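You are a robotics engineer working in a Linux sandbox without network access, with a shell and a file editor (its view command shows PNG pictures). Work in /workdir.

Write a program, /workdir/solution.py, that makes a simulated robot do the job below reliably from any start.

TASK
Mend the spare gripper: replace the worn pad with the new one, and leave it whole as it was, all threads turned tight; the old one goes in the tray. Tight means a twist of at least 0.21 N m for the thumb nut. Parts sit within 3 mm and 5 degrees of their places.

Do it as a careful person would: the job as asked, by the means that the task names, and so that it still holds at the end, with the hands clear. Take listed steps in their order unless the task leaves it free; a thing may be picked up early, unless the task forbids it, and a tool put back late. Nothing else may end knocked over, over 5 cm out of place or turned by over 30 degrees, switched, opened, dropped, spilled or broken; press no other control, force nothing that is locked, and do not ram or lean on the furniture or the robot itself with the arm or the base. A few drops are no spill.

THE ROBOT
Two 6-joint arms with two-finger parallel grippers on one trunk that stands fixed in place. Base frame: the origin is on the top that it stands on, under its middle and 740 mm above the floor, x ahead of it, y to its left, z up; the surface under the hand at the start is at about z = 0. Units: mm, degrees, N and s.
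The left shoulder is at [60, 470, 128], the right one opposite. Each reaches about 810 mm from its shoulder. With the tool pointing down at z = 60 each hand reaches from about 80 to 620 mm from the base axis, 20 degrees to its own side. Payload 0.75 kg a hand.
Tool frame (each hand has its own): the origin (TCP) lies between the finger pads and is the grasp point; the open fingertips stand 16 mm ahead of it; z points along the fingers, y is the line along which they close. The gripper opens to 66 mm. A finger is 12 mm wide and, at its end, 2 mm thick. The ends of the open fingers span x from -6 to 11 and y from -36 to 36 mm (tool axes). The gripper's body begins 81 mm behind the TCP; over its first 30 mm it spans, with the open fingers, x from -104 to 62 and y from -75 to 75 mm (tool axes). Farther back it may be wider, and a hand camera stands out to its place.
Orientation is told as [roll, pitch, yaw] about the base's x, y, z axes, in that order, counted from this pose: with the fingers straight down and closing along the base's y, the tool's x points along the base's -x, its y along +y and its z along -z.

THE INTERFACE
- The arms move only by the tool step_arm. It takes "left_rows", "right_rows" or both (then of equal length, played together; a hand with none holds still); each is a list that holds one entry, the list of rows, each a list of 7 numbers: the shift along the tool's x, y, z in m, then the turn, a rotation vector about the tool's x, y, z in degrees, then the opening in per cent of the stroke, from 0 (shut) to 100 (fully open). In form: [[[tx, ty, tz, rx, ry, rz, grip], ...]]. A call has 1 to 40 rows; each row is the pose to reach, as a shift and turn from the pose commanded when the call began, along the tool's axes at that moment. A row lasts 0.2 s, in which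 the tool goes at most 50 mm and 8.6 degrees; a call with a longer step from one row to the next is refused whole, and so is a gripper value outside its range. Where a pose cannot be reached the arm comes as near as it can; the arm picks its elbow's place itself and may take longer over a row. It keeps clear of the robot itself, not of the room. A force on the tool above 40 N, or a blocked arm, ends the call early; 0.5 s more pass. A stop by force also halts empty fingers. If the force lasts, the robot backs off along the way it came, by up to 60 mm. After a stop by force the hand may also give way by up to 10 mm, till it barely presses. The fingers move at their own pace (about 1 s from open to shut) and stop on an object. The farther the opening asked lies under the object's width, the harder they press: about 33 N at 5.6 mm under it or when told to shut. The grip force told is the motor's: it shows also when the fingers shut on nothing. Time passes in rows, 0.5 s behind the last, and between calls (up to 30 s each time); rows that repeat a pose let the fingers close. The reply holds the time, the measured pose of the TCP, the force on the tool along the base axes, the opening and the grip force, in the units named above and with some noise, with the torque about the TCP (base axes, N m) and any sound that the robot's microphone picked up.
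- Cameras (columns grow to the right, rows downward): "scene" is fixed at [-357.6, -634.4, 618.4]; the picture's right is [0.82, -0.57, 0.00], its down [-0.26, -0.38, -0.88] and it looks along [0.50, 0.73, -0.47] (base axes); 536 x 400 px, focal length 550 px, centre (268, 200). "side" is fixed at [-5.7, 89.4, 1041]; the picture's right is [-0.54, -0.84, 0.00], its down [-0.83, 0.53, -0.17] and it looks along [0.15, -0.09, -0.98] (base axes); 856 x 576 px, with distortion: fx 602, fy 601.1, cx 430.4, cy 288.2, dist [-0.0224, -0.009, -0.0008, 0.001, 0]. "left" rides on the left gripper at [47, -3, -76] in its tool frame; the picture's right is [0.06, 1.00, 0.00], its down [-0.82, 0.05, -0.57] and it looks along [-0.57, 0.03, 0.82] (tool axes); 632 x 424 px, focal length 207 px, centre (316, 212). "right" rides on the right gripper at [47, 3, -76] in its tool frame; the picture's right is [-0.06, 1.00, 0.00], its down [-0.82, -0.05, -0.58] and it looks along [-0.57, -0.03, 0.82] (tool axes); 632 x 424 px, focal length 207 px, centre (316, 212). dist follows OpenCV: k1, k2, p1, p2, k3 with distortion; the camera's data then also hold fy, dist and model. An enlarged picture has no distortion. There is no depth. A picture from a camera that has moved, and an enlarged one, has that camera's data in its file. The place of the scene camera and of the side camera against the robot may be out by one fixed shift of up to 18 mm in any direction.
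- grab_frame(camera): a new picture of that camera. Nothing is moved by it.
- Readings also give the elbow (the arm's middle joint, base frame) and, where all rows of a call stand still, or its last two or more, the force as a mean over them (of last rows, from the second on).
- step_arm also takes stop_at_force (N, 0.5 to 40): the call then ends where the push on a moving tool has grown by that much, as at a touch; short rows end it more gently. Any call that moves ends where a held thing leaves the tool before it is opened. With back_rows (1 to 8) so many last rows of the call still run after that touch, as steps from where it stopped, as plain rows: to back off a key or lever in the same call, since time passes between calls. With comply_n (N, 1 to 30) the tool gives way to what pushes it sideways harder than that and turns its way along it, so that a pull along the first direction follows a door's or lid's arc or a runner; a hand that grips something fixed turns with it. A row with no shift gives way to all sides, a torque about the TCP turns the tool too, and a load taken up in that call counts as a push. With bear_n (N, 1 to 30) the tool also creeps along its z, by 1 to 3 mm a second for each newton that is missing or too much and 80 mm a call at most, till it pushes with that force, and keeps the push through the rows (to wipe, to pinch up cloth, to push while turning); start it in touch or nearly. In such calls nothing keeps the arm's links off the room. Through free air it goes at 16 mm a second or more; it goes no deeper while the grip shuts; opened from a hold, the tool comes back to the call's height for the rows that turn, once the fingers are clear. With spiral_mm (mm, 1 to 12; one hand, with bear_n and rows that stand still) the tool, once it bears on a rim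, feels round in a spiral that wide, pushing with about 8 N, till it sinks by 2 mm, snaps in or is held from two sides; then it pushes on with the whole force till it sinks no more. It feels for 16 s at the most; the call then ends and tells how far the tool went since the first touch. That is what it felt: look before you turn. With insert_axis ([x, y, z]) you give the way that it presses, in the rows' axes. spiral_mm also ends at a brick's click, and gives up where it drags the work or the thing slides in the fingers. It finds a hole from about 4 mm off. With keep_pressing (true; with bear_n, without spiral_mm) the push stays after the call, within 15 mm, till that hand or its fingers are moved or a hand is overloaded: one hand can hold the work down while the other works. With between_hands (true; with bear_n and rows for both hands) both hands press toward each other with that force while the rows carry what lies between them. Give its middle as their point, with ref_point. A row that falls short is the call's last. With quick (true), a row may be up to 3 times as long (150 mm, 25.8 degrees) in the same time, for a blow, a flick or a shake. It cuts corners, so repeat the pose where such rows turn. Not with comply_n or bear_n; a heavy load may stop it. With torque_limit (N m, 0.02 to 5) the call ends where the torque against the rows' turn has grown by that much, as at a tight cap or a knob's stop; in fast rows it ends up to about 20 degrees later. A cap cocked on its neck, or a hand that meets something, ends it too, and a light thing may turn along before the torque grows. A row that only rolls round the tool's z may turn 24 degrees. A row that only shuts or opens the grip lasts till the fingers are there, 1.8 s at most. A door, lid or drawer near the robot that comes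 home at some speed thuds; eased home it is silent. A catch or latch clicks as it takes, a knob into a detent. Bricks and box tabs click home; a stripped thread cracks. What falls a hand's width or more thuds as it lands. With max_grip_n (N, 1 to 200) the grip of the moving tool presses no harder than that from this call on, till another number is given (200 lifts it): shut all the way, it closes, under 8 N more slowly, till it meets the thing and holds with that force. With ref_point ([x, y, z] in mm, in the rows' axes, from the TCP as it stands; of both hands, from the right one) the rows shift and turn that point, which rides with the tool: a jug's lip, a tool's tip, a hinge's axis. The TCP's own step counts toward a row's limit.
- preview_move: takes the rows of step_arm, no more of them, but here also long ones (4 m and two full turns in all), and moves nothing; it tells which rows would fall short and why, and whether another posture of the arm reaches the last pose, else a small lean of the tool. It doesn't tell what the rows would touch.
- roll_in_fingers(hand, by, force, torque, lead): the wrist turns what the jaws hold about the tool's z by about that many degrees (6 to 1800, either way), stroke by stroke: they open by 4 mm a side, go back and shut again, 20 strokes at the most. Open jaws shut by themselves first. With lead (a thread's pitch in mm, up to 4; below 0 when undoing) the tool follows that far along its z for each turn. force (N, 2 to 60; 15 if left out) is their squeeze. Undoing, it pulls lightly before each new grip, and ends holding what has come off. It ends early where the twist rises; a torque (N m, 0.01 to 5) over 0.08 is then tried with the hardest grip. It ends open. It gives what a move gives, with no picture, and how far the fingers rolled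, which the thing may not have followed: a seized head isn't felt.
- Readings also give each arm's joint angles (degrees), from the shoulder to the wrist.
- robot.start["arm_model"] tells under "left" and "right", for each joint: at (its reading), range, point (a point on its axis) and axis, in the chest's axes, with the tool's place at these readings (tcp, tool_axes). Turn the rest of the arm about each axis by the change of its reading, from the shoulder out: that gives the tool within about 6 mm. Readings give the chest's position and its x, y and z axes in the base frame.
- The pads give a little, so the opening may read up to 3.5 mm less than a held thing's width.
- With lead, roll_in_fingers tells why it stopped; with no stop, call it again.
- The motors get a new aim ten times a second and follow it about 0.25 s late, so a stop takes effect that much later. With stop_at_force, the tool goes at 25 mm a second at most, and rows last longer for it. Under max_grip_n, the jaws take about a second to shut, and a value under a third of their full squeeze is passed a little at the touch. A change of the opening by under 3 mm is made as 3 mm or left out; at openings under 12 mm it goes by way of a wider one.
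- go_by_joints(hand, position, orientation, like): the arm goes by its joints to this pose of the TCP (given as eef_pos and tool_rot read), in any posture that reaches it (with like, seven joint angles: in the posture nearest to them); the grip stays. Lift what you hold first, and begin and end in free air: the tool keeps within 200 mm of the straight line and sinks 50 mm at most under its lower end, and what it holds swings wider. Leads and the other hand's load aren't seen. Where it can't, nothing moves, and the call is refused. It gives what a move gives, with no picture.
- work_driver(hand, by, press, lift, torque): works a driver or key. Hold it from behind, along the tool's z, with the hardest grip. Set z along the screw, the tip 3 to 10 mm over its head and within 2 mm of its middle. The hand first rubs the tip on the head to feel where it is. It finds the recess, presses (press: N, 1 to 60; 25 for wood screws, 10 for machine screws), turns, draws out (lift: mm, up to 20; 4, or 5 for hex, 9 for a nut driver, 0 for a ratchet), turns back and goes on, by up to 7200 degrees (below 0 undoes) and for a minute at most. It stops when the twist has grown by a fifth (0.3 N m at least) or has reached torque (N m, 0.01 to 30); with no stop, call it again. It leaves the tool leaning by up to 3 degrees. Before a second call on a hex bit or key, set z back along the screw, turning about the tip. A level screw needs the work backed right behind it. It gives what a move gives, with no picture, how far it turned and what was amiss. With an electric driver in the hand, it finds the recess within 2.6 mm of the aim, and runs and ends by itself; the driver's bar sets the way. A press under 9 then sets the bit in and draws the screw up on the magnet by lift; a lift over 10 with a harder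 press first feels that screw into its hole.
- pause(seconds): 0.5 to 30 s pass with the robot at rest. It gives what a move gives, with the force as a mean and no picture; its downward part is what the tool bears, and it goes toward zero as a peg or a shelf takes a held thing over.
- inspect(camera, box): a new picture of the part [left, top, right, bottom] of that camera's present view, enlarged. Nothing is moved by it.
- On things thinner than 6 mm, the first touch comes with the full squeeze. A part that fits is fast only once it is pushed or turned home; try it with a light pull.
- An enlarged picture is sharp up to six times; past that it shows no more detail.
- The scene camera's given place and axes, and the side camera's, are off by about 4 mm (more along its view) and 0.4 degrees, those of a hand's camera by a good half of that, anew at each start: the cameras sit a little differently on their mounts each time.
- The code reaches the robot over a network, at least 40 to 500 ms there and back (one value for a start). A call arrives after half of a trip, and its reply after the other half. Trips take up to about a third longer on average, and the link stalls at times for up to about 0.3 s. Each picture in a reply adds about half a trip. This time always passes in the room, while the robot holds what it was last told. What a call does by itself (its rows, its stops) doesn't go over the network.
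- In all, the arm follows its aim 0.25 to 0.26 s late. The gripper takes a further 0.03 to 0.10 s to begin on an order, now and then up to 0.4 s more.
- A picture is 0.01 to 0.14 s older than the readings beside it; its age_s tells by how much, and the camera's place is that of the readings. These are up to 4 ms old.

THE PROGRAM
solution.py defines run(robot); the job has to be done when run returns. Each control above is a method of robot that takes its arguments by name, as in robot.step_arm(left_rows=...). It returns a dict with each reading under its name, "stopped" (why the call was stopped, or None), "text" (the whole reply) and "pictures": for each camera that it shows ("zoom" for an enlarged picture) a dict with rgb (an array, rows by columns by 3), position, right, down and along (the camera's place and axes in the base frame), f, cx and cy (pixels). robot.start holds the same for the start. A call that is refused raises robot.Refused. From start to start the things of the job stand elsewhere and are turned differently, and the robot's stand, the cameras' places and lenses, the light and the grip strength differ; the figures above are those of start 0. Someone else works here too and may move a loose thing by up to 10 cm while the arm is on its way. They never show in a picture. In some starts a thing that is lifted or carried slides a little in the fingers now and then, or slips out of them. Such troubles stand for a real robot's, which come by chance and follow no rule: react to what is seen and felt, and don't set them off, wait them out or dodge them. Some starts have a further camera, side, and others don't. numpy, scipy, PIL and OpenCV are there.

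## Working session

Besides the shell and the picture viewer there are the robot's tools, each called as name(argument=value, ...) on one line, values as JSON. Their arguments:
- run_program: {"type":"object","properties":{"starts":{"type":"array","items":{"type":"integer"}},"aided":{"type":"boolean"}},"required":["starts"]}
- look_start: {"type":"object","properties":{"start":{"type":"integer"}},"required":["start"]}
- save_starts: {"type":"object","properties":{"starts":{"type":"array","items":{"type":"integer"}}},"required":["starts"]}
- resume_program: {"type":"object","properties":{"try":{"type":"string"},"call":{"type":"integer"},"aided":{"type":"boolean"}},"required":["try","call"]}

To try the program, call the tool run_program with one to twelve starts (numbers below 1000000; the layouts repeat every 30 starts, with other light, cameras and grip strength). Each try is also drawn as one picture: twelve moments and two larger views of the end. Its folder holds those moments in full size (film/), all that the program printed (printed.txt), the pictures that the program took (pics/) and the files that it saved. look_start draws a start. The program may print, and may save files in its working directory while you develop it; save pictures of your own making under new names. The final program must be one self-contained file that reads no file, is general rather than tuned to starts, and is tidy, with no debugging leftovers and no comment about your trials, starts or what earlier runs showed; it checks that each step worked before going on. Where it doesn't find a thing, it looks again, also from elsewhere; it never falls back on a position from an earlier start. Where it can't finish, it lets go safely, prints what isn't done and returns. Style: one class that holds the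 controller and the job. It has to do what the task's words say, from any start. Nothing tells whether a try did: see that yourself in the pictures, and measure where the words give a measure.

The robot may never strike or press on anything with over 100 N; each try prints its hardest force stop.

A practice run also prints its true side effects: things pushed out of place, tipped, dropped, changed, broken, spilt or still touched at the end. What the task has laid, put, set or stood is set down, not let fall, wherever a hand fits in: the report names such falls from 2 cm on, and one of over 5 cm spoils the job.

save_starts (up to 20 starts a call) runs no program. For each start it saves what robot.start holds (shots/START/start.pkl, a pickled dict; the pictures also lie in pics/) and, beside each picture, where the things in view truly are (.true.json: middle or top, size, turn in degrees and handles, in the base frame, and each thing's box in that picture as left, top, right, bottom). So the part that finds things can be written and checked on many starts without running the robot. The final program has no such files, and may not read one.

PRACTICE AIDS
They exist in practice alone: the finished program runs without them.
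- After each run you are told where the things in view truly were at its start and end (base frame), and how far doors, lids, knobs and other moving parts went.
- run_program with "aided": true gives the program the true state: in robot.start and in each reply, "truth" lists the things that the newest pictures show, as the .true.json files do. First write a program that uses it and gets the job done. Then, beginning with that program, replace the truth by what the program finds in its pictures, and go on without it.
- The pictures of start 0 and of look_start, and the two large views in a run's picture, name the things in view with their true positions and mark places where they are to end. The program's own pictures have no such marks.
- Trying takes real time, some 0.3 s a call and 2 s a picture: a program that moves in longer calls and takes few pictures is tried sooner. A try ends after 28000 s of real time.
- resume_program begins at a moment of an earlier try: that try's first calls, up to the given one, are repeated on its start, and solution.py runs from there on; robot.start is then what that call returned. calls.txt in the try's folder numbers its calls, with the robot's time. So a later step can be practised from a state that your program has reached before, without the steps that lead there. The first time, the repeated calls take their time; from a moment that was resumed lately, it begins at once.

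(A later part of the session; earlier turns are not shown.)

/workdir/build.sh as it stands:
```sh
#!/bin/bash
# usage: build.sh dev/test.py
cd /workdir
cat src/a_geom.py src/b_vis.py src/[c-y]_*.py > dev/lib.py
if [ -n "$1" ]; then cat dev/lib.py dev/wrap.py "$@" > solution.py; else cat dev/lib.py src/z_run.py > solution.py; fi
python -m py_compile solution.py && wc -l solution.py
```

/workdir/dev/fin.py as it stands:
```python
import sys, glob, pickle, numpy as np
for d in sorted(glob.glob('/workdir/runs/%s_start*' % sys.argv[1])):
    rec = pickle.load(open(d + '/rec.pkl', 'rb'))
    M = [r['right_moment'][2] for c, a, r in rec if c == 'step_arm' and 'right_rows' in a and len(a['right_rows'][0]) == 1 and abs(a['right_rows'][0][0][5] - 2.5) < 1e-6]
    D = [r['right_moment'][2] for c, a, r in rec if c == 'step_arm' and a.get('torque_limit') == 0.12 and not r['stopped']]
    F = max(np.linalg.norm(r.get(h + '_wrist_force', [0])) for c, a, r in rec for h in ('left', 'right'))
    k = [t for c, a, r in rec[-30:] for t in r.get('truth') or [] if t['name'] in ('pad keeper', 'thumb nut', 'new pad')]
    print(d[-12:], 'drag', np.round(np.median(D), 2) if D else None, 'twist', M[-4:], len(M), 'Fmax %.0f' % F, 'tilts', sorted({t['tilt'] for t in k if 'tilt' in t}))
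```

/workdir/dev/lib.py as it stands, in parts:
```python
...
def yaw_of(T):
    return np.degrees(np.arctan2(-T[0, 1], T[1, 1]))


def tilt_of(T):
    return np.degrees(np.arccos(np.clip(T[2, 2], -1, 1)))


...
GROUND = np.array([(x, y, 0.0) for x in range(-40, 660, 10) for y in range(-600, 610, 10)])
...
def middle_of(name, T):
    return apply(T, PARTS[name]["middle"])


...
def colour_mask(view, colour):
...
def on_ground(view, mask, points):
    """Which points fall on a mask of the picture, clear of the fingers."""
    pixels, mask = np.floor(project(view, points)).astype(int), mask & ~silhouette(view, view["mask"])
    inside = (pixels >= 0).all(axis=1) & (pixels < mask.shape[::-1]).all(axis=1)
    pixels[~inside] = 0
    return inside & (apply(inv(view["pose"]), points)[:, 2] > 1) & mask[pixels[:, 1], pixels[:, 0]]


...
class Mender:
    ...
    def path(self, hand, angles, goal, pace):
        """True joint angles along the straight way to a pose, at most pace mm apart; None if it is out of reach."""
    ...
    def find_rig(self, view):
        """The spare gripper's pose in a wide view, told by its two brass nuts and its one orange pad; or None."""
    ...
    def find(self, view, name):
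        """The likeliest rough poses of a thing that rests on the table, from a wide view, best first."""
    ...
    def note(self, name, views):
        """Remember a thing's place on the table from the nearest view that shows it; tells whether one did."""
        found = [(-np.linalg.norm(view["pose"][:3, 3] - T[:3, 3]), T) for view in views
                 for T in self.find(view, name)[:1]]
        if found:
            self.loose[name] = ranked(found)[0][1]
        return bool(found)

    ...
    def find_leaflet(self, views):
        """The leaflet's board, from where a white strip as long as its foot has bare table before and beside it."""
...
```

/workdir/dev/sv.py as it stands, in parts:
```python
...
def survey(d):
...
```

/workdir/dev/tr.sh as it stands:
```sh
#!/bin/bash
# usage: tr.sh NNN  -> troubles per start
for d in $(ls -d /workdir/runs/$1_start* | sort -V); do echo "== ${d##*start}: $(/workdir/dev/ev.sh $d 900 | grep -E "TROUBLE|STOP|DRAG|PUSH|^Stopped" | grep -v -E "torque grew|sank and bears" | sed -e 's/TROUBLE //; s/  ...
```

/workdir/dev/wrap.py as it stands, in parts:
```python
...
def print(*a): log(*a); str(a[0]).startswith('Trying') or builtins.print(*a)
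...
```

run_program(starts=[138,144,128,148,149,150,151,152,153,154,155,156], aided=true)

```text
start 138: the program ran to its end; ended at 698 s after 415 calls; force stops 0; side effects: none; picture: runs/048_start138/film.png
truly, at the start (base frame, mm): finger pad middle [320.0, 124.0, 88.0], turned 90.0 degrees; pad keeper middle [320.0, 162.0, 93.0], turned 90.0 degrees; new pad middle [417.0, 67.0, 26.0], turned 180.0 degrees; pad keeper middle [320.0, -22.0, 93.0], turned -90.0 degrees; thumb nut middle [320.0, 168.0, 107.0], turned -90.0 degrees; thumb nut middle [320.0, -28.0, 107.0], turned -90.0 degrees; worn pad middle [320.0, 16.0, 88.0], turned -90.0 degrees; scrap tray top [278.0, -216.0, 4.0], turned -126.0 degrees; tray middle [278.0, -216.0, 15.0], turned -126.0 degrees; leaflet middle [637.0, 96.0, 133.0], turned -86.0 degrees
truly, at the end (base frame, mm): finger pad middle [320.0, 124.0, 88.0], turned 90.0 degrees; pad keeper middle [320.0, 162.0, 93.0], turned 90.0 degrees; new pad middle [320.0, 15.0, 88.0], turned -90.0 degrees; pad keeper middle [320.0, -22.0, 93.0], turned -90.0 degrees; thumb nut middle [320.0, 168.0, 107.0], turned -90.0 degrees; thumb nut middle [320.0, -28.0, 107.0], turned -60.0 degrees; worn pad middle [272.0, -213.0, 30.0], turned 144.0 degrees; scrap tray top [278.0, -216.0, 4.0], turned -126.0 degrees; tray middle [278.0, -216.0, 15.0], turned -126.0 degrees
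solution.py:1979: RuntimeWarning: invalid value encountered in power
  im = np.ascontiguousarray(np.clip((v['rgb'][:, :, ::-1] / 255.) ** 0.75 * 280, 0, 255).astype(np.uint8))
solution.py:1979: RuntimeWarning: invalid value encountered in cast
  im = np.ascontiguousarray(np.clip((v['rgb'][:, :, ::-1] / 255.) ** 0.75 * 280, 0, 255).astype(np.uint8))
The new pad is in, the nut is tight (0.34 N m) and the worn pad is in the tray.

start 144: the program ran to its end; ended at 670 s after 325 calls; force stops 0; side effects: none; picture: runs/048_start144/film.png
truly, at the start (base frame, mm): finger pad middle [270.0, 74.0, 88.0], turned 90.0 degrees; pad keeper middle [270.0, 112.0, 93.0], turned 90.0 degrees; new pad middle [353.0, -84.0, 26.0], turned 173.0 degrees; pad keeper middle [270.0, -72.0, 93.0], turned -90.0 degrees; thumb nut middle [270.0, 118.0, 107.0], turned -90.0 degrees; thumb nut middle [270.0, -78.0, 107.0], turned -90.0 degrees; worn pad middle [270.0, -34.0, 88.0], turned -90.0 degrees; scrap tray top [155.0, -234.0, 4.0], turned -102.0 degrees; leaflet middle [564.0, 56.0, 133.0], turned -98.0 degrees; tray middle [155.0, -234.0, 15.0], turned -102.0 degrees
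truly, at the end (base frame, mm): finger pad middle [270.0, 74.0, 88.0], turned 90.0 degrees; pad keeper middle [270.0, 112.0, 93.0], turned 90.0 degrees; new pad middle [270.0, -35.0, 88.0], turned -90.0 degrees; pad keeper middle [270.0, -72.0, 93.0], turned -90.0 degrees; thumb nut middle [270.0, 118.0, 107.0], turned -90.0 degrees; thumb nut middle [270.0, -78.0, 107.0], turned -155.0 degrees; worn pad middle [161.0, -236.0, 30.0], turned -12.0 degrees; scrap tray top [155.0, -234.0, 4.0], turned -102.0 degrees; tray middle [155.0, -234.0, 15.0], turned -102.0 degrees
solution.py:1979: RuntimeWarning: invalid value encountered in power
  im = np.ascontiguousarray(np.clip((v['rgb'][:, :, ::-1] / 255.) ** 0.75 * 280, 0, 255).astype(np.uint8))
solution.py:1979: RuntimeWarning: invalid value encountered in cast
  im = np.ascontiguousarray(np.clip((v['rgb'][:, :, ::-1] / 255.) ** 0.75 * 280, 0, 255).astype(np.uint8))
The new pad is in, the nut is tight (0.34 N m) and the worn pad is in the tray.

start 128: the program ran to its end; ended at 775 s after 400 calls; force stops 0; side effects: none; picture: runs/048_start128/film.png
truly, at the start (base frame, mm): finger pad middle [170.0, 74.0, 88.0], turned 90.0 degrees; pad keeper middle [170.0, 112.0, 93.0], turned 90.0 degrees; new pad middle [16.0, 321.0, 26.0], turned 97.0 degrees; pad keeper middle [170.0, -72.0, 93.0], turned -90.0 degrees; thumb nut middle [170.0, 118.0, 107.0], turned -90.0 degrees; thumb nut middle [170.0, -78.0, 107.0], turned -90.0 degrees; worn pad middle [170.0, -34.0, 88.0], turned -90.0 degrees; scrap tray top [56.0, -265.0, 4.0], turned -102.0 degrees; work gloves middle [502.0, 459.0, 13.0], turned -102.0 degrees; leaflet middle [451.0, -54.0, 133.0], turned -93.0 degrees
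truly, at the end (base frame, mm): finger pad middle [170.0, 74.0, 88.0], turned 90.0 degrees; pad keeper middle [170.0, 112.0, 93.0], turned 90.0 degrees; new pad middle [170.0, -34.0, 88.0], turned -90.0 degrees; pad keeper middle [170.0, -72.0, 93.0], turned -90.0 degrees; thumb nut middle [170.0, 118.0, 107.0], turned -90.0 degrees; thumb nut middle [170.0, -78.0, 107.0], turned -47.0 degrees; worn pad middle [64.0, -267.0, 30.0], turned -13.0 degrees; scrap tray top [56.0, -265.0, 4.0], turned -102.0 degrees; tray middle [56.0, -265.0, 15.0], turned -102.0 degrees; leaflet middle [451.0, -54.0, 133.0], turned -93.0 degrees; work gloves middle [502.0, 459.0, 13.0], turned -102.0 degrees
solution.py:1979: RuntimeWarning: invalid value encountered in power
  im = np.ascontiguousarray(np.clip((v['rgb'][:, :, ::-1] / 255.) ** 0.75 * 280, 0, 255).astype(np.uint8))
solution.py:1979: RuntimeWarning: invalid value encountered in cast
  im = np.ascontiguousarray(np.clip((v['rgb'][:, :, ::-1] / 255.) ** 0.75 * 280, 0, 255).astype(np.uint8))
The new pad is in, the nut is tight (0.30 N m) and the worn pad is in the tray.

start 148: the program ran to its end; ended at 578 s after 303 calls; force stops 0; side effects: none; picture: runs/048_start148/film.png
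truly, at the start (base frame, mm): finger pad middle [270.0, -26.0, 88.0], turned 90.0 degrees; pad keeper middle [270.0, 12.0, 93.0], turned 90.0 degrees; new pad middle [214.0, 157.0, 26.0], turned -88.0 degrees; pad keeper middle [270.0, -172.0, 93.0], turned -90.0 degrees; thumb nut middle [270.0, 18.0, 107.0], turned -90.0 degrees; thumb nut middle [270.0, -178.0, 107.0], turned -90.0 degrees; worn pad middle [270.0, -134.0, 88.0], turned -90.0 degrees; scrap tray top [240.0, -358.0, 4.0], turned -86.0 degrees; leaflet middle [453.0, -207.0, 133.0], turned -89.0 degrees; tray middle [240.0, -358.0, 15.0], turned -86.0 degrees; work gloves middle [602.0, 359.0, 13.0], turned -102.0 degrees; steel parts dish middle [600.0, 720.0, 21.0], turned -90.0 degrees
truly, at the end (base frame, mm): finger pad middle [270.0, -26.0, 88.0], turned 90.0 degrees; pad keeper middle [270.0, 12.0, 93.0], turned 90.0 degrees; new pad middle [270.0, -135.0, 88.0], turned -90.0 degrees; pad keeper middle [270.0, -172.0, 93.0], turned -90.0 degrees; thumb nut middle [270.0, 18.0, 107.0], turned -90.0 degrees; thumb nut middle [270.0, -178.0, 107.0], turned -43.0 degrees; worn pad middle [244.0, -356.0, 30.0], turned 4.0 degrees; scrap tray top [240.0, -358.0, 4.0], turned -86.0 degrees; tray middle [240.0, -358.0, 15.0], turned -86.0 degrees; leaflet middle [453.0, -207.0, 133.0], turned -89.0 degrees
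solution.py:1979: RuntimeWarning: invalid value encountered in power
  im = np.ascontiguousarray(np.clip((v['rgb'][:, :, ::-1] / 255.) ** 0.75 * 280, 0, 255).astype(np.uint8))
solution.py:1979: RuntimeWarning: invalid value encountered in cast
  im = np.ascontiguousarray(np.clip((v['rgb'][:, :, ::-1] / 255.) ** 0.75 * 280, 0, 255).astype(np.uint8))
The new pad is in, the nut is tight (0.31 N m) and the worn pad is in the tray.

start 149: the program ran to its end; ended at 699 s after 358 calls; force stops 0; side effects: none; picture: runs/048_start149/film.png
truly, at the start (base frame, mm): finger pad middle [270.0, 124.0, 88.0], turned 90.0 degrees; pad keeper middle [270.0, 162.0, 93.0], turned 90.0 degrees; new pad middle [55.0, 100.0, 26.0], turned -78.0 degrees; pad keeper middle [270.0, -22.0, 93.0], turned -90.0 degrees; thumb nut middle [270.0, 168.0, 107.0], turned -90.0 degrees; thumb nut middle [270.0, -28.0, 107.0], turned -90.0 degrees; worn pad middle [270.0, 16.0, 88.0], turned -90.0 degrees; scrap tray top [213.0, -215.0, 4.0], turned -91.0 degrees; leaflet middle [551.0, 10.0, 133.0], turned -93.0 degrees; tray middle [213.0, -215.0, 15.0], turned -91.0 degrees
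truly, at the end (base frame, mm): finger pad middle [270.0, 124.0, 88.0], turned 90.0 degrees; pad keeper middle [270.0, 162.0, 93.0], turned 90.0 degrees; new pad middle [270.0, 15.0, 88.0], turned -90.0 degrees; pad keeper middle [270.0, -22.0, 93.0], turned -90.0 degrees; thumb nut middle [270.0, 168.0, 107.0], turned -90.0 degrees; thumb nut middle [270.0, -28.0, 107.0], turned -62.0 degrees; worn pad middle [217.0, -214.0, 30.0], turned -1.0 degrees; scrap tray top [213.0, -215.0, 4.0], turned -91.0 degrees; tray middle [213.0, -215.0, 15.0], turned -91.0 degrees
solution.py:1979: RuntimeWarning: invalid value encountered in power
  im = np.ascontiguousarray(np.clip((v['rgb'][:, :, ::-1] / 255.) ** 0.75 * 280, 0, 255).astype(np.uint8))
solution.py:1979: RuntimeWarning: invalid value encountered in cast
  im = np.ascontiguousarray(np.clip((v['rgb'][:, :, ::-1] / 255.) ** 0.75 * 280, 0, 255).astype(np.uint8))
The new pad is in, the nut is tight (0.33 N m) and the worn pad is in the tray.

start 150: the program ran to its end; ended at 690 s after 360 calls; force stops 0; side effects: none; picture: runs/048_start150/film.png
truly, at the start (base frame, mm): finger pad middle [220.0, 124.0, 88.0], turned 90.0 degrees; pad keeper middle [220.0, 162.0, 93.0], turned 90.0 degrees; new pad middle [69.0, 75.0, 26.0], turned -61.0 degrees; pad keeper middle [220.0, -22.0, 93.0], turned -90.0 degrees; thumb nut middle [220.0, 168.0, 107.0], turned -90.0 degrees; thumb nut middle [220.0, -28.0, 107.0], turned -90.0 degrees; worn pad middle [220.0, 16.0, 88.0], turned -90.0 degrees; scrap tray top [264.0, -232.0, 4.0], turned -67.0 degrees; leaflet middle [465.0, 77.0, 133.0], turned -91.0 degrees; tray middle [264.0, -232.0, 15.0], turned -67.0 degrees
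truly, at the end (base frame, mm): finger pad middle [220.0, 124.0, 88.0], turned 90.0 degrees; pad keeper middle [220.0, 162.0, 93.0], turned 90.0 degrees; new pad middle [220.0, 15.0, 88.0], turned -90.0 degrees; pad keeper middle [220.0, -22.0, 93.0], turned -90.0 degrees; thumb nut middle [220.0, 168.0, 107.0], turned -90.0 degrees; thumb nut middle [220.0, -28.0, 107.0], turned -122.0 degrees; worn pad middle [268.0, -227.0, 30.0], turned 24.0 degrees; scrap tray top [264.0, -232.0, 4.0], turned -67.0 degrees; tray middle [264.0, -232.0, 15.0], turned -67.0 degrees; leaflet middle [465.0, 77.0, 133.0], turned -91.0 degrees
solution.py:1979: RuntimeWarning: invalid value encountered in power
  im = np.ascontiguousarray(np.clip((v['rgb'][:, :, ::-1] / 255.) ** 0.75 * 280, 0, 255).astype(np.uint8))
solution.py:1979: RuntimeWarning: invalid value encountered in cast
  im = np.ascontiguousarray(np.clip((v['rgb'][:, :, ::-1] / 255.) ** 0.75 * 280, 0, 255).astype(np.uint8))
The new pad is in, the nut is tight (0.32 N m) and the worn pad is in the tray.

start 151: the program ran to its end; ended at 623 s after 331 calls; force stops 0; side effects: none; picture: runs/048_start151/film.png
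truly, at the start (base frame, mm): finger pad middle [270.0, 24.0, 88.0], turned 90.0 degrees; pad keeper middle [270.0, 62.0, 93.0], turned 90.0 degrees; new pad middle [155.0, 40.0, 26.0], turned -143.0 degrees; pad keeper middle [270.0, -122.0, 93.0], turned -90.0 degrees; thumb nut middle [270.0, 68.0, 107.0], turned -90.0 degrees; thumb nut middle [270.0, -128.0, 107.0], turned -90.0 degrees; worn pad middle [270.0, -84.0, 88.0], turned -90.0 degrees; scrap tray top [287.0, -290.0, 4.0], turned -88.0 degrees; leaflet middle [551.0, -60.0, 133.0], turned -95.0 degrees; tray middle [287.0, -290.0, 15.0], turned -88.0 degrees
truly, at the end (base frame, mm): finger pad middle [270.0, 24.0, 88.0], turned 90.0 degrees; pad keeper middle [270.0, 62.0, 93.0], turned 90.0 degrees; new pad middle [270.0, -84.0, 88.0], turned -90.0 degrees; pad keeper middle [270.0, -122.0, 93.0], turned -90.0 degrees; thumb nut middle [270.0, 68.0, 107.0], turned -90.0 degrees; thumb nut middle [270.0, -128.0, 107.0], turned 141.0 degrees; worn pad middle [291.0, -288.0, 30.0], turned 2.0 degrees; scrap tray top [288.0, -290.0, 4.0], turned -88.0 degrees; tray middle [288.0, -290.0, 15.0], turned -88.0 degrees
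solution.py:1979: RuntimeWarning: invalid value encountered in power
  im = np.ascontiguousarray(np.clip((v['rgb'][:, :, ::-1] / 255.) ** 0.75 * 280, 0, 255).astype(np.uint8))
solution.py:1979: RuntimeWarning: invalid value encountered in cast
  im = np.ascontiguousarray(np.clip((v['rgb'][:, :, ::-1] / 255.) ** 0.75 * 280, 0, 255).astype(np.uint8))
The new pad is in, the nut is tight (0.32 N m) and the worn pad is in the tray.

start 152: the program ran to its end; ended at 587 s after 339 calls; force stops 0; side effects: none; picture: runs/048_start152/film.png
truly, at the start (base frame, mm): finger pad middle [270.0, 124.0, 88.0], turned 90.0 degrees; pad keeper middle [270.0, 162.0, 93.0], turned 90.0 degrees; new pad middle [135.0, 52.0, 26.0], turned -46.0 degrees; pad keeper middle [270.0, -22.0, 93.0], turned -90.0 degrees; thumb nut middle [270.0, 168.0, 107.0], turned -90.0 degrees; thumb nut middle [270.0, -28.0, 107.0], turned -90.0 degrees; worn pad middle [270.0, 16.0, 88.0], turned -90.0 degrees; scrap tray top [151.0, -179.0, 4.0], turned -89.0 degrees; leaflet middle [469.0, -28.0, 133.0], turned -91.0 degrees; tray middle [151.0, -179.0, 15.0], turned -89.0 degrees
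truly, at the end (base frame, mm): finger pad middle [270.0, 124.0, 88.0], turned 90.0 degrees; pad keeper middle [270.0, 162.0, 93.0], turned 90.0 degrees; new pad middle [270.0, 16.0, 88.0], turned -90.0 degrees; pad keeper middle [270.0, -22.0, 93.0], turned -90.0 degrees; thumb nut middle [270.0, 168.0, 107.0], turned -90.0 degrees; thumb nut middle [270.0, -28.0, 107.0], turned 118.0 degrees; worn pad middle [153.0, -178.0, 30.0], turned 2.0 degrees; scrap tray top [151.0, -179.0, 4.0], turned -89.0 degrees; tray middle [151.0, -179.0, 15.0], turned -89.0 degrees
solution.py:1979: RuntimeWarning: invalid value encountered in power
  im = np.ascontiguousarray(np.clip((v['rgb'][:, :, ::-1] / 255.) ** 0.75 * 280, 0, 255).astype(np.uint8))
solution.py:1979: RuntimeWarning: invalid value encountered in cast
  im = np.ascontiguousarray(np.clip((v['rgb'][:, :, ::-1] / 255.) ** 0.75 * 280, 0, 255).astype(np.uint8))
The new pad is in, the nut is tight (0.37 N m) and the worn pad is in the tray.

start 153: the program ran to its end; ended at 590 s after 328 calls; force stops 0; side effects: none; picture: runs/048_start153/film.png
truly, at the start (base frame, mm): finger pad middle [270.0, 24.0, 88.0], turned 90.0 degrees; pad keeper middle [270.0, 62.0, 93.0], turned 90.0 degrees; new pad middle [176.0, 156.0, 26.0], turned 47.0 degrees; pad keeper middle [270.0, -122.0, 93.0], turned -90.0 degrees; thumb nut middle [270.0, 68.0, 107.0], turned -90.0 degrees; thumb nut middle [270.0, -128.0, 107.0], turned -90.0 degrees; worn pad middle [270.0, -84.0, 88.0], turned -90.0 degrees; scrap tray top [237.0, -306.0, 4.0], turned -81.0 degrees; leaflet middle [470.0, -114.0, 133.0], turned -93.0 degrees; tray middle [237.0, -306.0, 15.0], turned -81.0 degrees
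truly, at the end (base frame, mm): finger pad middle [270.0, 24.0, 88.0], turned 90.0 degrees; pad keeper middle [270.0, 62.0, 93.0], turned 90.0 degrees; new pad middle [270.0, -85.0, 88.0], turned -90.0 degrees; pad keeper middle [270.0, -122.0, 93.0], turned -90.0 degrees; thumb nut middle [270.0, 68.0, 107.0], turned -90.0 degrees; thumb nut middle [270.0, -128.0, 107.0], turned -58.0 degrees; worn pad middle [243.0, -305.0, 30.0], turned 9.0 degrees; scrap tray top [237.0, -306.0, 4.0], turned -81.0 degrees; tray middle [237.0, -306.0, 15.0], turned -81.0 degrees; leaflet middle [470.0, -114.0, 133.0], turned -93.0 degrees
solution.py:1979: RuntimeWarning: invalid value encountered in power
  im = np.ascontiguousarray(np.clip((v['rgb'][:, :, ::-1] / 255.) ** 0.75 * 280, 0, 255).astype(np.uint8))
solution.py:1979: RuntimeWarning: invalid value encountered in cast
  im = np.ascontiguousarray(np.clip((v['rgb'][:, :, ::-1] / 255.) ** 0.75 * 280, 0, 255).astype(np.uint8))
The new pad is in, the nut is tight (0.32 N m) and the worn pad is in the tray.

start 154: the program ran to its end; ended at 592 s after 329 calls; force stops 0; side effects: none; picture: runs/048_start154/film.png
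truly, at the start (base frame, mm): finger pad middle [270.0, 24.0, 88.0], turned 90.0 degrees; pad keeper middle [270.0, 62.0, 93.0], turned 90.0 degrees; new pad middle [192.0, 228.0, 26.0], turned 147.0 degrees; pad keeper middle [270.0, -122.0, 93.0], turned -90.0 degrees; thumb nut middle [270.0, 68.0, 107.0], turned -90.0 degrees; thumb nut middle [270.0, -128.0, 107.0], turned -90.0 degrees; worn pad middle [270.0, -84.0, 88.0], turned -90.0 degrees; scrap tray top [176.0, -271.0, 4.0], turned -88.0 degrees; leaflet middle [525.0, -97.0, 133.0], turned -87.0 degrees; tray middle [176.0, -271.0, 15.0], turned -88.0 degrees
truly, at the end (base frame, mm): finger pad middle [270.0, 24.0, 88.0], turned 90.0 degrees; pad keeper middle [270.0, 62.0, 93.0], turned 90.0 degrees; new pad middle [270.0, -85.0, 88.0], turned -90.0 degrees; pad keeper middle [270.0, -122.0, 93.0], turned -90.0 degrees; thumb nut middle [270.0, 68.0, 107.0], turned -90.0 degrees; thumb nut middle [270.0, -128.0, 107.0], turned -69.0 degrees; worn pad middle [179.0, -271.0, 30.0], turned 3.0 degrees; scrap tray top [176.0, -271.0, 4.0], turned -88.0 degrees; tray middle [176.0, -271.0, 15.0], turned -88.0 degrees
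solution.py:1979: RuntimeWarning: invalid value encountered in power
  im = np.ascontiguousarray(np.clip((v['rgb'][:, :, ::-1] / 255.) ** 0.75 * 280, 0, 255).astype(np.uint8))
solution.py:1979: RuntimeWarning: invalid value encountered in cast
  im = np.ascontiguousarray(np.clip((v['rgb'][:, :, ::-1] / 255.) ** 0.75 * 280, 0, 255).astype(np.uint8))
The new pad is in, the nut is tight (0.35 N m) and the worn pad is in the tray.

start 155: the program ran to its end; ended at 618 s after 357 calls; force stops 0; side effects: none; picture: runs/048_start155/film.png
truly, at the start (base frame, mm): finger pad middle [270.0, -26.0, 88.0], turned 90.0 degrees; pad keeper middle [270.0, 12.0, 93.0], turned 90.0 degrees; new pad middle [285.0, 124.0, 26.0], turned -126.0 degrees; pad keeper middle [270.0, -172.0, 93.0], turned -90.0 degrees; thumb nut middle [270.0, 18.0, 107.0], turned -90.0 degrees; thumb nut middle [270.0, -178.0, 107.0], turned -90.0 degrees; worn pad middle [270.0, -134.0, 88.0], turned -90.0 degrees; scrap tray top [225.0, -344.0, 4.0], turned -124.0 degrees; leaflet middle [474.0, -183.0, 133.0], turned -93.0 degrees; tray middle [225.0, -344.0, 15.0], turned -124.0 degrees
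truly, at the end (base frame, mm): finger pad middle [270.0, -26.0, 88.0], turned 90.0 degrees; pad keeper middle [270.0, 12.0, 93.0], turned 90.0 degrees; new pad middle [270.0, -135.0, 88.0], turned -90.0 degrees; pad keeper middle [270.0, -172.0, 93.0], turned -89.0 degrees; thumb nut middle [270.0, 18.0, 107.0], turned -90.0 degrees; thumb nut middle [270.0, -178.0, 107.0], turned -45.0 degrees; worn pad middle [228.0, -346.0, 30.0], turned -34.0 degrees; scrap tray top [225.0, -344.0, 4.0], turned -124.0 degrees; tray middle [225.0, -344.0, 15.0], turned -124.0 degrees; leaflet middle [474.0, -183.0, 133.0], turned -93.0 degrees
The new pad is in, the nut is tight (0.32 N m) and the worn pad is in the tray.

start 156: the program ran to its end; ended at 636 s after 333 calls; force stops 0; side effects: none; picture: runs/048_start156/film.png
truly, at the start (base frame, mm): finger pad middle [170.0, 74.0, 88.0], turned 90.0 degrees; pad keeper middle [170.0, 112.0, 93.0], turned 90.0 degrees; new pad middle [165.0, 240.0, 26.0], turned -92.0 degrees; pad keeper middle [170.0, -72.0, 93.0], turned -90.0 degrees; thumb nut middle [170.0, 118.0, 107.0], turned -90.0 degrees; thumb nut middle [170.0, -78.0, 107.0], turned -90.0 degrees; worn pad middle [170.0, -34.0, 88.0], turned -90.0 degrees; scrap tray top [74.0, -249.0, 4.0], turned -60.0 degrees; leaflet middle [400.0, 33.0, 133.0], turned -100.0 degrees; work gloves middle [502.0, 459.0, 13.0], turned -102.0 degrees; tray middle [74.0, -249.0, 15.0], turned -60.0 degrees
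truly, at the end (base frame, mm): finger pad middle [170.0, 74.0, 88.0], turned 90.0 degrees; pad keeper middle [170.0, 112.0, 93.0], turned 90.0 degrees; new pad middle [170.0, -35.0, 88.0], turned -90.0 degrees; pad keeper middle [170.0, -72.0, 93.0], turned -90.0 degrees; thumb nut middle [170.0, 118.0, 107.0], turned -90.0 degrees; thumb nut middle [170.0, -78.0, 107.0], turned -98.0 degrees; worn pad middle [80.0, -245.0, 30.0], turned 29.0 degrees; scrap tray top [74.0, -249.0, 4.0], turned -60.0 degrees; tray middle [74.0, -249.0, 15.0], turned -60.0 degrees; leaflet middle [400.0, 33.0, 133.0], turned -100.0 degrees; work gloves middle [502.0, 459.0, 13.0], turned -102.0 degrees
solution.py:1979: RuntimeWarning: invalid value encountered in power
  im = np.ascontiguousarray(np.clip((v['rgb'][:, :, ::-1] / 255.) ** 0.75 * 280, 0, 255).astype(np.uint8))
solution.py:1979: RuntimeWarning: invalid value encountered in cast
  im = np.ascontiguousarray(np.clip((v['rgb'][:, :, ::-1] / 255.) ** 0.75 * 280, 0, 255).astype(np.uint8))
The new pad is in, the nut is tight (0.33 N m) and the worn pad is in the tray.
```

```bash
cd /workdir; sed -i 's/np.clip((v\[.rgb.\]\[:, :, ::-1\] \/ 255.)/np.clip((np.abs(v["rgb"][:, :, ::-1]) \/ 255.)/' dev/wrap.py; dev/tr.sh 048 160; python dev/fin.py 048; cat dev/ev.sh
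```

```text
== 128: 116 keeper SLIP;175 new pad SLIP;254 keeper SLIP; 
== 138: 312 nut has not taken the thread; 
== 144:  
== 148:  
== 149:  
== 150:  
== 151: 74 nut SLIP;256 nut has not taken the thread; 
== 152:  
== 153:  
== 154:  
== 155: 88 keeper SLIP; 
== 156:  
048_start128 drag 0.04 twist [0.32, 0.39, 0.38] 3 Fmax 15 tilts [0]
048_start138 drag 0.05 twist [0.29, 0.42, 0.43] 3 Fmax 13 tilts [0]
048_start144 drag 0.07 twist [0.29, 0.36, 0.39, 0.45] 5 Fmax 18 tilts [0]
048_start148 drag 0.06 twist [0.3, 0.3, 0.38, 0.4] 4 Fmax 18 tilts [0]
048_start149 drag 0.07 twist [0.3, 0.39, 0.43] 3 Fmax 17 tilts [0]
048_start150 drag 0.06 twist [0.28, 0.31, 0.37, 0.44] 8 Fmax 17 tilts [0]
048_start151 drag 0.06 twist [0.31, 0.34, 0.4, 0.41] 5 Fmax 19 tilts [0]
048_start152 drag 0.07 twist [0.37, 0.33, 0.42, 0.48] 5 Fmax 16 tilts [0]
048_start153 drag 0.04 twist [0.28, 0.32, 0.39, 0.42] 10 Fmax 20 tilts [0]
048_start154 drag 0.06 twist [0.3, 0.35, 0.39, 0.47] 6 Fmax 15 tilts [0]
048_start155 drag 0.06 twist [0.29, 0.34, 0.36, 0.44] 5 Fmax 16 tilts [0]
048_start156 drag 0.06 twist [0.36, 0.37, 0.39, 0.44] 11 Fmax 16 tilts [0]
#!/bin/bash
# usage: ev.sh run [n lines]
grep -E -A1 "locate" $1/log.txt | grep truth > /dev/null
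awk '/^STEP/{sub(/loose.*/,"");print;next} /TROUBLE|DROP|STOP|TEXT|^The new|^Stopped|FAILED|next_grip|  sight /{print;next} /  locate/{print;getline;if($0~/truth/)print}' $1/log.txt | sed -e 's/array//g; s/  */ /g; s/; the commanded pose is now the measured one//' | cut -c1-190 | head -${2:-60}
```

```bash
cd /workdir; cat > /tmp/t12.py <<'E'
import sys; sys.path.insert(0,'/workdir/dev')
from sv import *
seen=set(); E=[]
for d in sorted(glob.glob('runs/*_start*'))[::-1][int(sys.argv[1])::2]:
    n=int(d.split('start')[1])
    s = survey(d)
    if s is None or 'new pad' not in s[2]: continue
    m, views, truth = s
    m.loose={}; m.on_rig=["worn pad","keeper","nut"]
    m.free = np.any([on_ground(view, colour_mask(view, "table"), GROUND) for view in views], axis=0)
    m.leaflet = m.find_leaflet(views)
    rigs=[m.find_rig(v) is not None for v in views]
    out=[]
    for name in ('tray','new pad'):
        cnt=sum(len(m.find(v,name))>0 for v in views)
        if not m.note(name,views): out.append(f'{name} MISSING'); continue
        T=m.loose[name]; t=truth[name]
        e=np.linalg.norm(middle_of(name,T)[:2]-t['centre'][:2])
        dy=(yaw_of(T)-t['yaw']+(90 if name!='tray' else 0)+90)%180-90 if name=='tray' else (yaw_of(T)-t['yaw']-90+180)%360-180
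        out.append(f'{name} n{cnt} e{e:.0f} dy{dy:.0f} tilt{tilt_of(T):.0f}' + (' BAD' if e>20 or abs(dy)>25 or tilt_of(T)>5 else ''))
    print(d, n%30, ''.join('01'[r] for r in rigs), *out, flush=True)
E
(OMP_NUM_THREADS=1 python /tmp/t12.py 0 > /tmp/o0.txt & OMP_NUM_THREADS=1 python /tmp/t12.py 1 > /tmp/o1.txt; wait); cat /tmp/o0.txt /tmp/o1.txt | wc -l; cat /tmp/o0.txt /tmp/o1.txt | grep -E "BAD|MISS" | sort -k2n
```

```text
0/workdir/solution.py:1979: RuntimeWarning: invalid value encountered in power
  im = np.ascontiguousarray(np.clip((v['rgb'][:, :, ::-1] / 255.) ** 0.75 * 280, 0, 255).astype(np.uint8))
/workdir/solution.py:1979: RuntimeWarning: invalid value encountered in cast
  im = np.ascontiguousarray(np.clip((v['rgb'][:, :, ::-1] / 255.) ** 0.75 * 280, 0, 255).astype(np.uint8))
Traceback (most recent call last):
  File "/tmp/t12.py", line 21, in <module>
    print(d, n%30, ''.join('01'[r] for r in rigs), *out, flush=True)
    ~~~~~^^^^^^^^^^^^^^^^^^^^^^^^^^^^^^^^^^^^^^^^^^^^^^^^^^^^^^^^^^^
TypeError: print() got an unexpected keyword argument 'flush'
Traceback (most recent call last):
  File "/tmp/t12.py", line 21, in <module>
    print(d, n%30, ''.join('01'[r] for r in rigs), *out, flush=True)
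    ~~~~~^^^^^^^^^^^^^^^^^^^^^^^^^^^^^^^^^^^^^^^^^^^^^^^^^^^^^^^^^^^
TypeError: print() got an unexpected keyword argument 'flush'
```

```bash
cd /workdir; ./build.sh; sed -i 's/, flush=True//' /tmp/t12.py; (OMP_NUM_THREADS=1 python -u /tmp/t12.py 0 > /tmp/o0.txt & OMP_NUM_THREADS=1 python -u /tmp/t12.py 1 > /tmp/o1.txt; wait); cat /tmp/o0.txt /tmp/o1.txt | wc -l; cat /tmp/o0.txt /tmp/o1.txt | grep -E "BAD|MISS" | sort -k2n
```

```text
1851 solution.py
136
runs/018_start1 1 11101001 tray n6 e17 dy-77 tilt0 BAD new pad n5 e5 dy-7 tilt0
runs/019_start1 1 11101011 tray n6 e18 dy-77 tilt0 BAD new pad n5 e4 dy-7 tilt0
runs/048_start153 3 10011110 tray n5 e3 dy6 tilt0 new pad n5 e6 dy103 tilt0 BAD
runs/018_start6 6 00100111 tray n3 e15 dy75 tilt0 BAD new pad n3 e9 dy2 tilt0
runs/026_start38 8 001001 tray n1 e12 dy-3 tilt0 new pad MISSING
runs/045_start128 8 001001 tray n1 e12 dy-3 tilt0 new pad MISSING
runs/048_start128 8 00001001 tray n1 e12 dy-3 tilt0 new pad MISSING
runs/018_start10 10 00100111 tray n4 e9 dy-34 tilt0 BAD new pad n4 e10 dy-101 tilt0 BAD
runs/018_start11 11 11011011 tray n7 e20 dy-30 tilt0 BAD new pad n4 e10 dy-9 tilt0
runs/019_start17 17 00011011 tray n3 e8 dy-1 tilt0 new pad n5 e9 dy-169 tilt0 BAD
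runs/040_start107 17 0001110 tray n4 e10 dy-1 tilt0 new pad n3 e6 dy-169 tilt0 BAD
runs/040_start108 18 110010 tray n5 e3 dy6 tilt0 new pad n1 e11 dy-15 tilt115 BAD
runs/047_start140 20 010110 tray n5 e2 dy6 tilt0 new pad n5 e5 dy-29 tilt0 BAD
runs/019_start21 21 01001011 tray n6 e12 dy-17 tilt0 new pad n3 e8 dy115 tilt0 BAD
runs/040_start111 21 010010 tray n5 e7 dy-2 tilt0 new pad n3 e9 dy115 tilt0 BAD
runs/047_start141 21 010011 tray n4 e7 dy-2 tilt0 new pad n3 e8 dy115 tilt0 BAD
runs/021_start26 26 01001011 tray n5 e6 dy-4 tilt0 new pad n4 e6 dy131 tilt0 BAD
runs/022_start26 26 01001011 tray n5 e6 dy-4 tilt0 new pad n4 e5 dy131 tilt0 BAD
```

```bash
cd /workdir; awk 'length>120' solution.py; sed -n 1,120p src/a_geom.py; sed -n 260,320p src/a_geom.py; sed -n 200,270p src/b_vis.py; cat src/z_run.py
```

```text
"""Mend the spare gripper: swap its worn pad for the new one.

Lengths are in mm and angles in degrees; a pose is a 4 x 4 matrix in the base frame.
The arms' readings are off by millimetres and degrees, so every part is located by fitting
its known shape to a hand camera's picture, and the hand moves relative to what it has seen.
"""
import itertools
from contextlib import contextmanager, suppress

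import cv2
import numpy as np
from scipy.ndimage import gaussian_filter1d, map_coordinates
from scipy.optimize import least_squares
from scipy.spatial import ConvexHull
from scipy.spatial.transform import Rotation


# ---------------------------------------------------------------- poses

def pose(position=(0, 0, 0), turn=(0, 0, 0)):
    """The pose at a position, turned by a rotation vector or matrix."""
    T = np.eye(4)
    T[:3, :3] = turn if np.ndim(turn) == 2 else cv2.Rodrigues(np.radians(np.asarray(turn, float)))[0]
    T[:3, 3] = position
    return T


def level(position, yaw=0.0):
    return pose(position, (0, 0, yaw))


def inv(T):
    return pose(-T[:3, :3].T @ T[:3, 3], T[:3, :3].T)


def apply(T, points):
    return np.asarray(points, float) @ T[:3, :3].T + T[:3, 3]


def rotvec(R):
    return Rotation.from_matrix(R[:3, :3]).as_rotvec(degrees=True)


def gap(A, B):
    """The shift and turn that lead from pose B to pose A."""
    return np.r_[A[:3, 3] - B[:3, 3], rotvec(A[:3, :3] @ B[:3, :3].T)]


def twist(v, centre):
    """The small motion v (shift, turn) about a centre."""
    return pose(centre + v[:3], v[3:]) @ pose(-centre)


def yaw_of(T):
    return np.degrees(np.arctan2(-T[0, 1], T[1, 1]))


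def tilt_of(T):
    return np.degrees(np.arccos(np.clip(T[2, 2], -1, 1)))


def raised(T, height):
    return pose((0, 0, height)) @ T


def at_height(T, z):
    return raised(T, z - T[2, 3])


def eased(count):
    """Steps from 0 to 1 that begin and end gently."""
    t = np.linspace(0, 1, count + 1)
    return t * t * (3 - 2 * t)


DOWN = pose(turn=(0, 180, 0))


def downward(position, yaw):
    """The tool pose with the fingers straight down."""
    return level(position, yaw) @ DOWN


# ---------------------------------------------------------------- shapes

PAINTS = {"blue": (19, 45, 80), "brass": (100, 72, 25), "orange": (165, 80, 20), "brown": (72, 54, 40),
          "red": (130, 30, 27), "table": (118, 103, 84), "steel": (120, 112, 106), "dark": (46, 42, 40),
          "black": (28, 25, 23), "finger": (30, 26, 22), "unknown": (0, 0, 0)}
PAINT = {name: i for i, name in enumerate(PAINTS)}
NO_POINTS = np.zeros((0, 3))


def hull(points, paint, edges=(), radius=0.0):
    """A convex solid. Its outline is looked for along edges, (start, end) pairs that are rounded by a radius."""
    points = np.asarray(points, float)
    samples, ways, radii = [NO_POINTS], [NO_POINTS], []
    for (a, b), r in zip(np.asarray(edges, float), np.broadcast_to(radius, len(edges))):
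        length = np.linalg.norm(b - a)
        n = int(np.clip(length / 1.3, 1, 50))
        samples.append(a + np.outer((np.arange(n) + 0.5) / n, b - a))
        ways.append(np.tile((b - a) / length, (n, 1)))
        radii += [r] * n
    return {"planes": np.unique(ConvexHull(points).equations.round(6), axis=0), "paint": PAINT[paint],
            "corners": points, "samples": np.vstack(samples), "ways": np.vstack(ways), "radii": np.array(radii)}


def box(xs, ys, zs, paint, radius=0.0, traced=True):
    """A box whose edges are rounded by a radius."""
    core = np.sort([xs, ys, zs], axis=1) + np.array([radius, -radius])
    corners = np.array([(x, y, z) for x in core[0] for y in core[1] for z in core[2]])
    edges = [(corners[i], corners[i | bit]) for i in range(8) for bit in (1, 2, 4) if not i & bit]
    if radius:
        outward = np.sign(corners - corners.mean(axis=0))[:, None] * np.vstack([np.eye(3), (1 - np.eye(3)) / 2 ** 0.5])
        corners = (corners[:, None] + radius * outward).reshape(-1, 3)
    return hull(corners, paint, edges if traced else (), radius)


def circle(count):
    angles = np.linspace(0, 2 * np.pi, count, endpoint=False)
    return np.c_[np.cos(angles), np.sin(angles), 0 * angles]
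def fingertip_shape(opening):
    """The exact ends of the fingers, in the tool frame."""
    corners = np.array([(8.3, 0, 16), (-1.75, 0, 16.1), (8.3, 1.62, 16), (-1.75, 1.62, 16.1),
                        (11.3, 9.2, 0), (-7.2, 1.5, 0), (11.3, 1.5, 0), (-7.2, 9.2, 0)]) + (0, opening / 2, 0)
    return [hull(tip, "finger", tip[[[0, 1], [2, 4], [1, 5]]]) for tip in (corners, corners * (1, -1, 1))]


def hand_points(opening):
    """Points on the side of the gripper that faces the work, in the tool frame."""
    def grid(xs, ys, z):
        return [(x, y, z) for x in np.linspace(*xs, 9) for y in np.linspace(*ys, 7)]
    finger = [(x, side * (opening / 2 + y), z) for side in (-1, 1) for z, xs, ys in (
        (16, (-2, 8.5), (0, 2)), (8, (-5, 10), (1, 6)), (0, (-8, 12), (2, 9)), (-16, (-15, 17), (4, 16)),
        (-32, (-22, 21), (6, 23)), (-50, (-30, 28), (8, 32))) for x in xs for y in ys]
    return np.array(finger + grid((-45, 40), (-76, 76), -78) + grid((-105, -45), (-36, 36), -80)
                    + grid((40, 68), (-24, 24), -66), float)


def clears_table(goal, opening):
    """Whether the hand points down at a pose, and keeps off the table."""
    points = hand_points(opening)
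    return goal[2, 2] < -0.6 and (apply(goal, points)[:, 2] > np.where(points[:, 2] < -20, 12, 1.5)).all()


def clearance(points, solids):
    """A lower bound of the distance between points and solids; below zero where they overlap."""
    return min((points @ s["planes"][:, :3].T + s["planes"][:, 3]).max(axis=1).min() for s in solids)

            continue
        pixels = np.clip(project(view, solid["corners"]) - 0.5, -40000, 40000)
        cv2.fillConvexPoly(mask, cv2.convexHull(np.round(pixels * 8).astype(np.int32)), 1, shift=3)
    return mask > 0


def overlap(a, b):
    return (a & b).sum() / max((a | b).sum(), 1)


def match_patch(view, name, patch, turns, others):
    """Shift each pose level until the part's silhouette lies on a patch; returns (overlap, pose) for each."""
    free = ~silhouette(view, view["mask"] + above(others, middle_of(name, turns[0])[2])) | patch
    left, top, width, height = cv2.boundingRect(patch.astype(np.uint8))
    rim = max(width, height) // 2 + 5
    window = np.s_[max(top - rim, 0):top + height + rim, max(left - rim, 0):left + width + rim]
    view = dict(view, rgb=view["rgb"][window], cx=view["cx"] - window[1].start, cy=view["cy"] - window[0].start)
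    free, patch, matches = free[window], patch[window], []
    for T in turns:
        place = middle_of(name, T)
        goal = at_level(view, centroid(patch), place[2])
        for _ in range(3):
            T = pose(goal - place) @ T
            shown = silhouette(view, [dict(corners=apply(T, s["corners"])) for s in PARTS[name]["shape"]]) & free
            place = at_level(view, centroid(shown), place[2]) if shown.any() else goal
        matches.append((overlap(shown, patch), T))
    return matches


def holes_shown(view, name, T):
    """How clearly the picture shows the rims of a part's holes where a pose puts them (0 to 1)."""
    part = PARTS[name]
    eye = apply(inv(T), view["pose"][:3, 3]) - part["middle"]
    if abs(eye[2]) < 0.6 * np.linalg.norm(eye):
        return 0.0
    rims = np.hstack([np.multiply.outer(radius + np.linspace(-0.7, 0.7, 9), circle(24))
                      + (0, y, part["size"][2] * (eye[2] > 0)) for y, radius in part["holes"]])
    pixels = project(view, apply(T, rims)).T[::-1] - 0.5
    tone = map_coordinates(cv2.GaussianBlur(np.log(view["rgb"].mean(axis=2) + 10), (0, 0), 1.2), pixels, order=1)
    free = map_coordinates(~silhouette(view, view["mask"]), pixels, order=0).all(axis=1)
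    return np.mean(free * np.minimum(np.ptp(tone, axis=1) / 0.45, 1))


def right_way(views, name, T):
    """A part's pose, or its twin if the holes say so."""
    if "twin" not in PARTS[name]:
        return T
    twin = T @ twist(np.r_[0, 0, 0, PARTS[name]["twin"]], np.array(PARTS[name]["middle"]))
    own, other = (np.mean([holes_shown(view, name, at) for view in views]) for at in (T, twin))
    return twin if other > own + 0.15 else T


def ranked(scored):
    """Tuples that begin with a score, best first."""
    return sorted(scored, key=lambda entry: -entry[0])


def run(robot):
    Mender(robot).run()
```

```bash
cd /workdir; sed -n 80,400p src/c_arm.py; python -m pyflakes solution.py 2>&1 | head
```

```text
    def angles(self, hand):
        """The joint angles as read, to more digits than the reply gives."""
        rough = np.array(self.now[hand + "_joint angles"])[JOINTS]
        fine = self.solve(hand, self.reading(hand), rough)
        return rough if fine is None else fine

    def tool(self, hand):
        """The true pose of the tool."""
        return self.forward(hand, self.angles(hand) + self.zero[hand])[0]

    def path(self, hand, angles, goal, pace):
        """True joint angles along the straight way to a pose, at most pace mm apart; None if it is out of reach."""
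        start = self.forward(hand, angles)[0]
        turn = goal[:3, :3] @ start[:3, :3].T
        yaw = np.degrees(np.arctan2(turn[1, 0] - turn[0, 1], turn[0, 0] + turn[1, 1]))
        shift, lean = goal[:3, 3] - start[:3, 3], rotvec(level((0, 0, 0), -yaw)[:3, :3] @ turn)
        for yaw in (yaw, yaw - np.copysign(360, yaw)):
            count = int(1.5 * max(np.linalg.norm(shift) / pace, np.linalg.norm([*lean, yaw]) / 7.5)) + 1
            path = [angles]
            for t in eased(count)[1:]:
                T = level(start[:3, 3] + t * shift, t * yaw) @ pose(turn=t * lean) @ pose(turn=start[:3, :3])
                path.append(self.solve(hand, T, path[-1]))
                if not self.in_range(hand, path[-1], 0.5):
                    break
            else:
        return None

    # ------------------------------------------------------------ moving

    def play(self, hand, aims, **options):
        """Send joint aims as rows; returns why the call was stopped, or None."""
        aims = list(aims)
        while aims:
            aim, rows = self.aim[hand], []
            first = last = self.forward(hand, aim)[0]
            while aims and len(rows) < 40 and not (rows and np.linalg.norm(rows[-1][3:]) > 150):
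                T = self.forward(hand, aims[0])[0]
                if (np.linalg.norm(gap(T, last).reshape(2, 3), axis=1) > ROW_LIMITS).any():
                    aims.insert(0, (aim + aims[0]) / 2)
                else:
                    aim, last, step = aims.pop(0), T, inv(first) @ T
                    rows.append([*step[:3, 3] / 1000, *rotvec(step)])
            stopped = self.send(hand, rows, aim, **options)
            if stopped:
                return stopped
        return None

    def send(self, hand, rows, aim, **options):
        """Make one call of rows that ends at a joint aim, and check that what the hand held is still there."""
        rows = [[*map(float, row), 100 * self.opening[hand] / STROKE] for row in rows]
        stopped = self.call("step_arm", **{hand + "_rows": [rows]}, **options)["stopped"]
        self.active, self.aim[hand] = hand, aim
        if not stopped and np.linalg.norm(gap(self.forward(hand, aim)[0], self.reading(hand))[:3]) > 28:
            stopped = "it did not get where it was sent"
        if stopped or "bear_n" in options:
            self.take_up(hand)
        if hand in self.held and not self.holding(hand):
            raise Trouble(f"the {self.held.pop(hand)[0]} has slipped out of the fingers")
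        return stopped

    def holding(self, hand):
        name, in_hand = self.held[hand]
        return self.now[hand + "_opening"] > min(finger_gap(name, inv(in_hand)) - 6, 15)

    def take_up(self, hand):
        """Go on from where the robot's own routine or stop has left the arm."""
        self.aim[hand] = self.angles(hand)
        self.lead[hand] -= self.lead[hand].mean(axis=0)

    def follow(self, hand, path, **options):
        """Run through true joint angles, aiming beyond them by what each joint's friction takes."""
        back, ahead = self.lead[hand]
        ways = np.clip(np.diff(path, axis=0) * (len(path) - 1) / 0.05, -1, 1)
        for k in np.flatnonzero(~ways.any(axis=1)):
            ways[k] = ways[max(k - 1, 0)]
        aims = list(path[1:] - self.zero[hand] + (ahead + back) / 2 + ways * (ahead - back) / 2)
        return self.play(hand, aims + aims[-1:], **options), ways[-1]

    def run_free(self, hand, path):
        """Follow a path through free air, and learn from where the joints come to rest."""
        stopped, way = self.follow(hand, path)
        if stopped:
            raise Trouble(f"the {hand} arm was stopped: {stopped}")
        short = np.clip(path[-1] - self.zero[hand] - self.angles(hand), -0.5, 0.5)
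        self.lead[hand] += short * abs(way) * (0.4 + 0.2 * np.array([-way, way]))

    def way_to(self, hand, goal, pace):
        path = self.path(hand, self.angles(hand) + self.zero[hand], goal, pace)
        if path is None:
            raise Trouble(f"the {hand} hand cannot reach {goal[:3, 3].round()}")
        return path

    def move(self, hand, goal, pace=40.0):
        self.run_free(hand, self.way_to(hand, goal, pace))

    def settle(self, hand, goal, point=TIP, side=0.6, height=1.2, lean=0.9):
        """Bring a point of the tool close to its goal; the wrist, which sticks least, does the fine part."""
        for k in range(8):
            angles = self.angles(hand) + self.zero[hand]
            T, J = self.forward(hand, angles)
            J[:3] += np.radians(np.cross(J[3:].T, T[:3, :3] @ point)).T
            miss = gap(goal @ pose(point), T @ pose(point))
            if np.hypot(*miss[:2]) < side and abs(miss[2]) < height and np.abs(miss[3:]).max() < lean:
                return
            step = np.r_[0, 0, 0, np.linalg.solve(J[[0, 1, 5], 3:], miss[[0, 1, 5]])]
            rest = miss - J @ step
            if k < 6 and (abs(rest[2]) > height or np.abs(rest[3:]).max() > 0.9 * lean):
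                step = np.linalg.solve(J, miss)
                step[:3] *= abs(step[:3]) > 0.12
                step[3:] = np.linalg.solve(J[[0, 1, 5], 3:], (miss - J[:, :3] @ step[:3])[[0, 1, 5]])
            step[3:] *= abs(step[3:]) > (0.18 * side, 0.18 * side, 0.4 * lean)
            # A joint cannot make a very small step, so the wrist first goes a little the other way.
            run_up = np.r_[0, 0, 0, -np.sign(step[3:]) * np.maximum(0.6 - abs(step[3:]), 0)] * (abs(step) < 0.35)
            self.run_free(hand, angles + np.array([0 * step] + [run_up] * 2 * int(run_up.any()) + [step]))

    def bearing(self, hand):
        """The upward force on the tool."""
        return self.now[hand + "_wrist_force"][2]

    def down(self, hand):
        """Straight down, in the tool's axes."""
        return (-self.tool(hand)[2, :3]).tolist()

    def sink(self, hand, floor, force):
        """Let the shoulder alone lower the tool, which keeps it on its line, to a height or until it bears a force."""
        angles = self.angles(hand)
        drop = -1 / self.forward(hand, angles + self.zero[hand])[1][2, 1]
        aim = angles + self.lead[hand].mean(axis=0)
        aim[1] = self.aim[hand][1] + np.clip((aim[1] - self.aim[hand][1]) * np.sign(drop), 0, None) * np.sign(drop)
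        for _ in range(int(max(self.tool(hand)[2, 3] - floor, 0) / 1.3) + 12):
            if self.tool(hand)[2, 3] < floor or self.bearing(hand) > force:
                break
            aim = aim + 1.3 * drop * np.eye(6)[1]
            if self.play(hand, [aim], stop_at_force=15):
                break

    def lower(self, hand, goal, force):
        """Go straight down to just above a pose, and on until the tool bears a force."""
        if not self.follow(hand, self.way_to(hand, raised(goal, 2), 4), stop_at_force=15)[0]:
            self.sink(hand, goal[2, 3] - 10, force)

    def roll(self, hand, by, step=24, **options):
        """Turn the tool about its own axis, clockwise as seen from above."""
        count = max(int(np.ceil(abs(by) / step)), 1)
        aim = self.aim[hand] + np.r_[np.zeros(5), by * self.roll_sign(hand)]
        return self.send(hand, [[0, 0, 0, 0, 0, by * k / count] for k in range(1, count + 1)], aim, **options)

    def roll_sign(self, hand):
        return np.sign(np.dot(self.model[hand]["axis"][6], self.model[hand]["tool_axes"][2]))

    def set_fingers(self, hand, opening, **options):
        self.opening[hand] = opening
        self.play(hand, [self.aim[hand]] * 2, **options)
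        return self.now[hand + "_opening"]
python3.13: No module named pyflakes
```

```bash
cd /workdir; ./build.sh; cp solution.py dev/final_v3.py; md5sum solution.py
```

```text
1851 solution.py
ffc94b814c6c6a1c121758950733552b  solution.py
```

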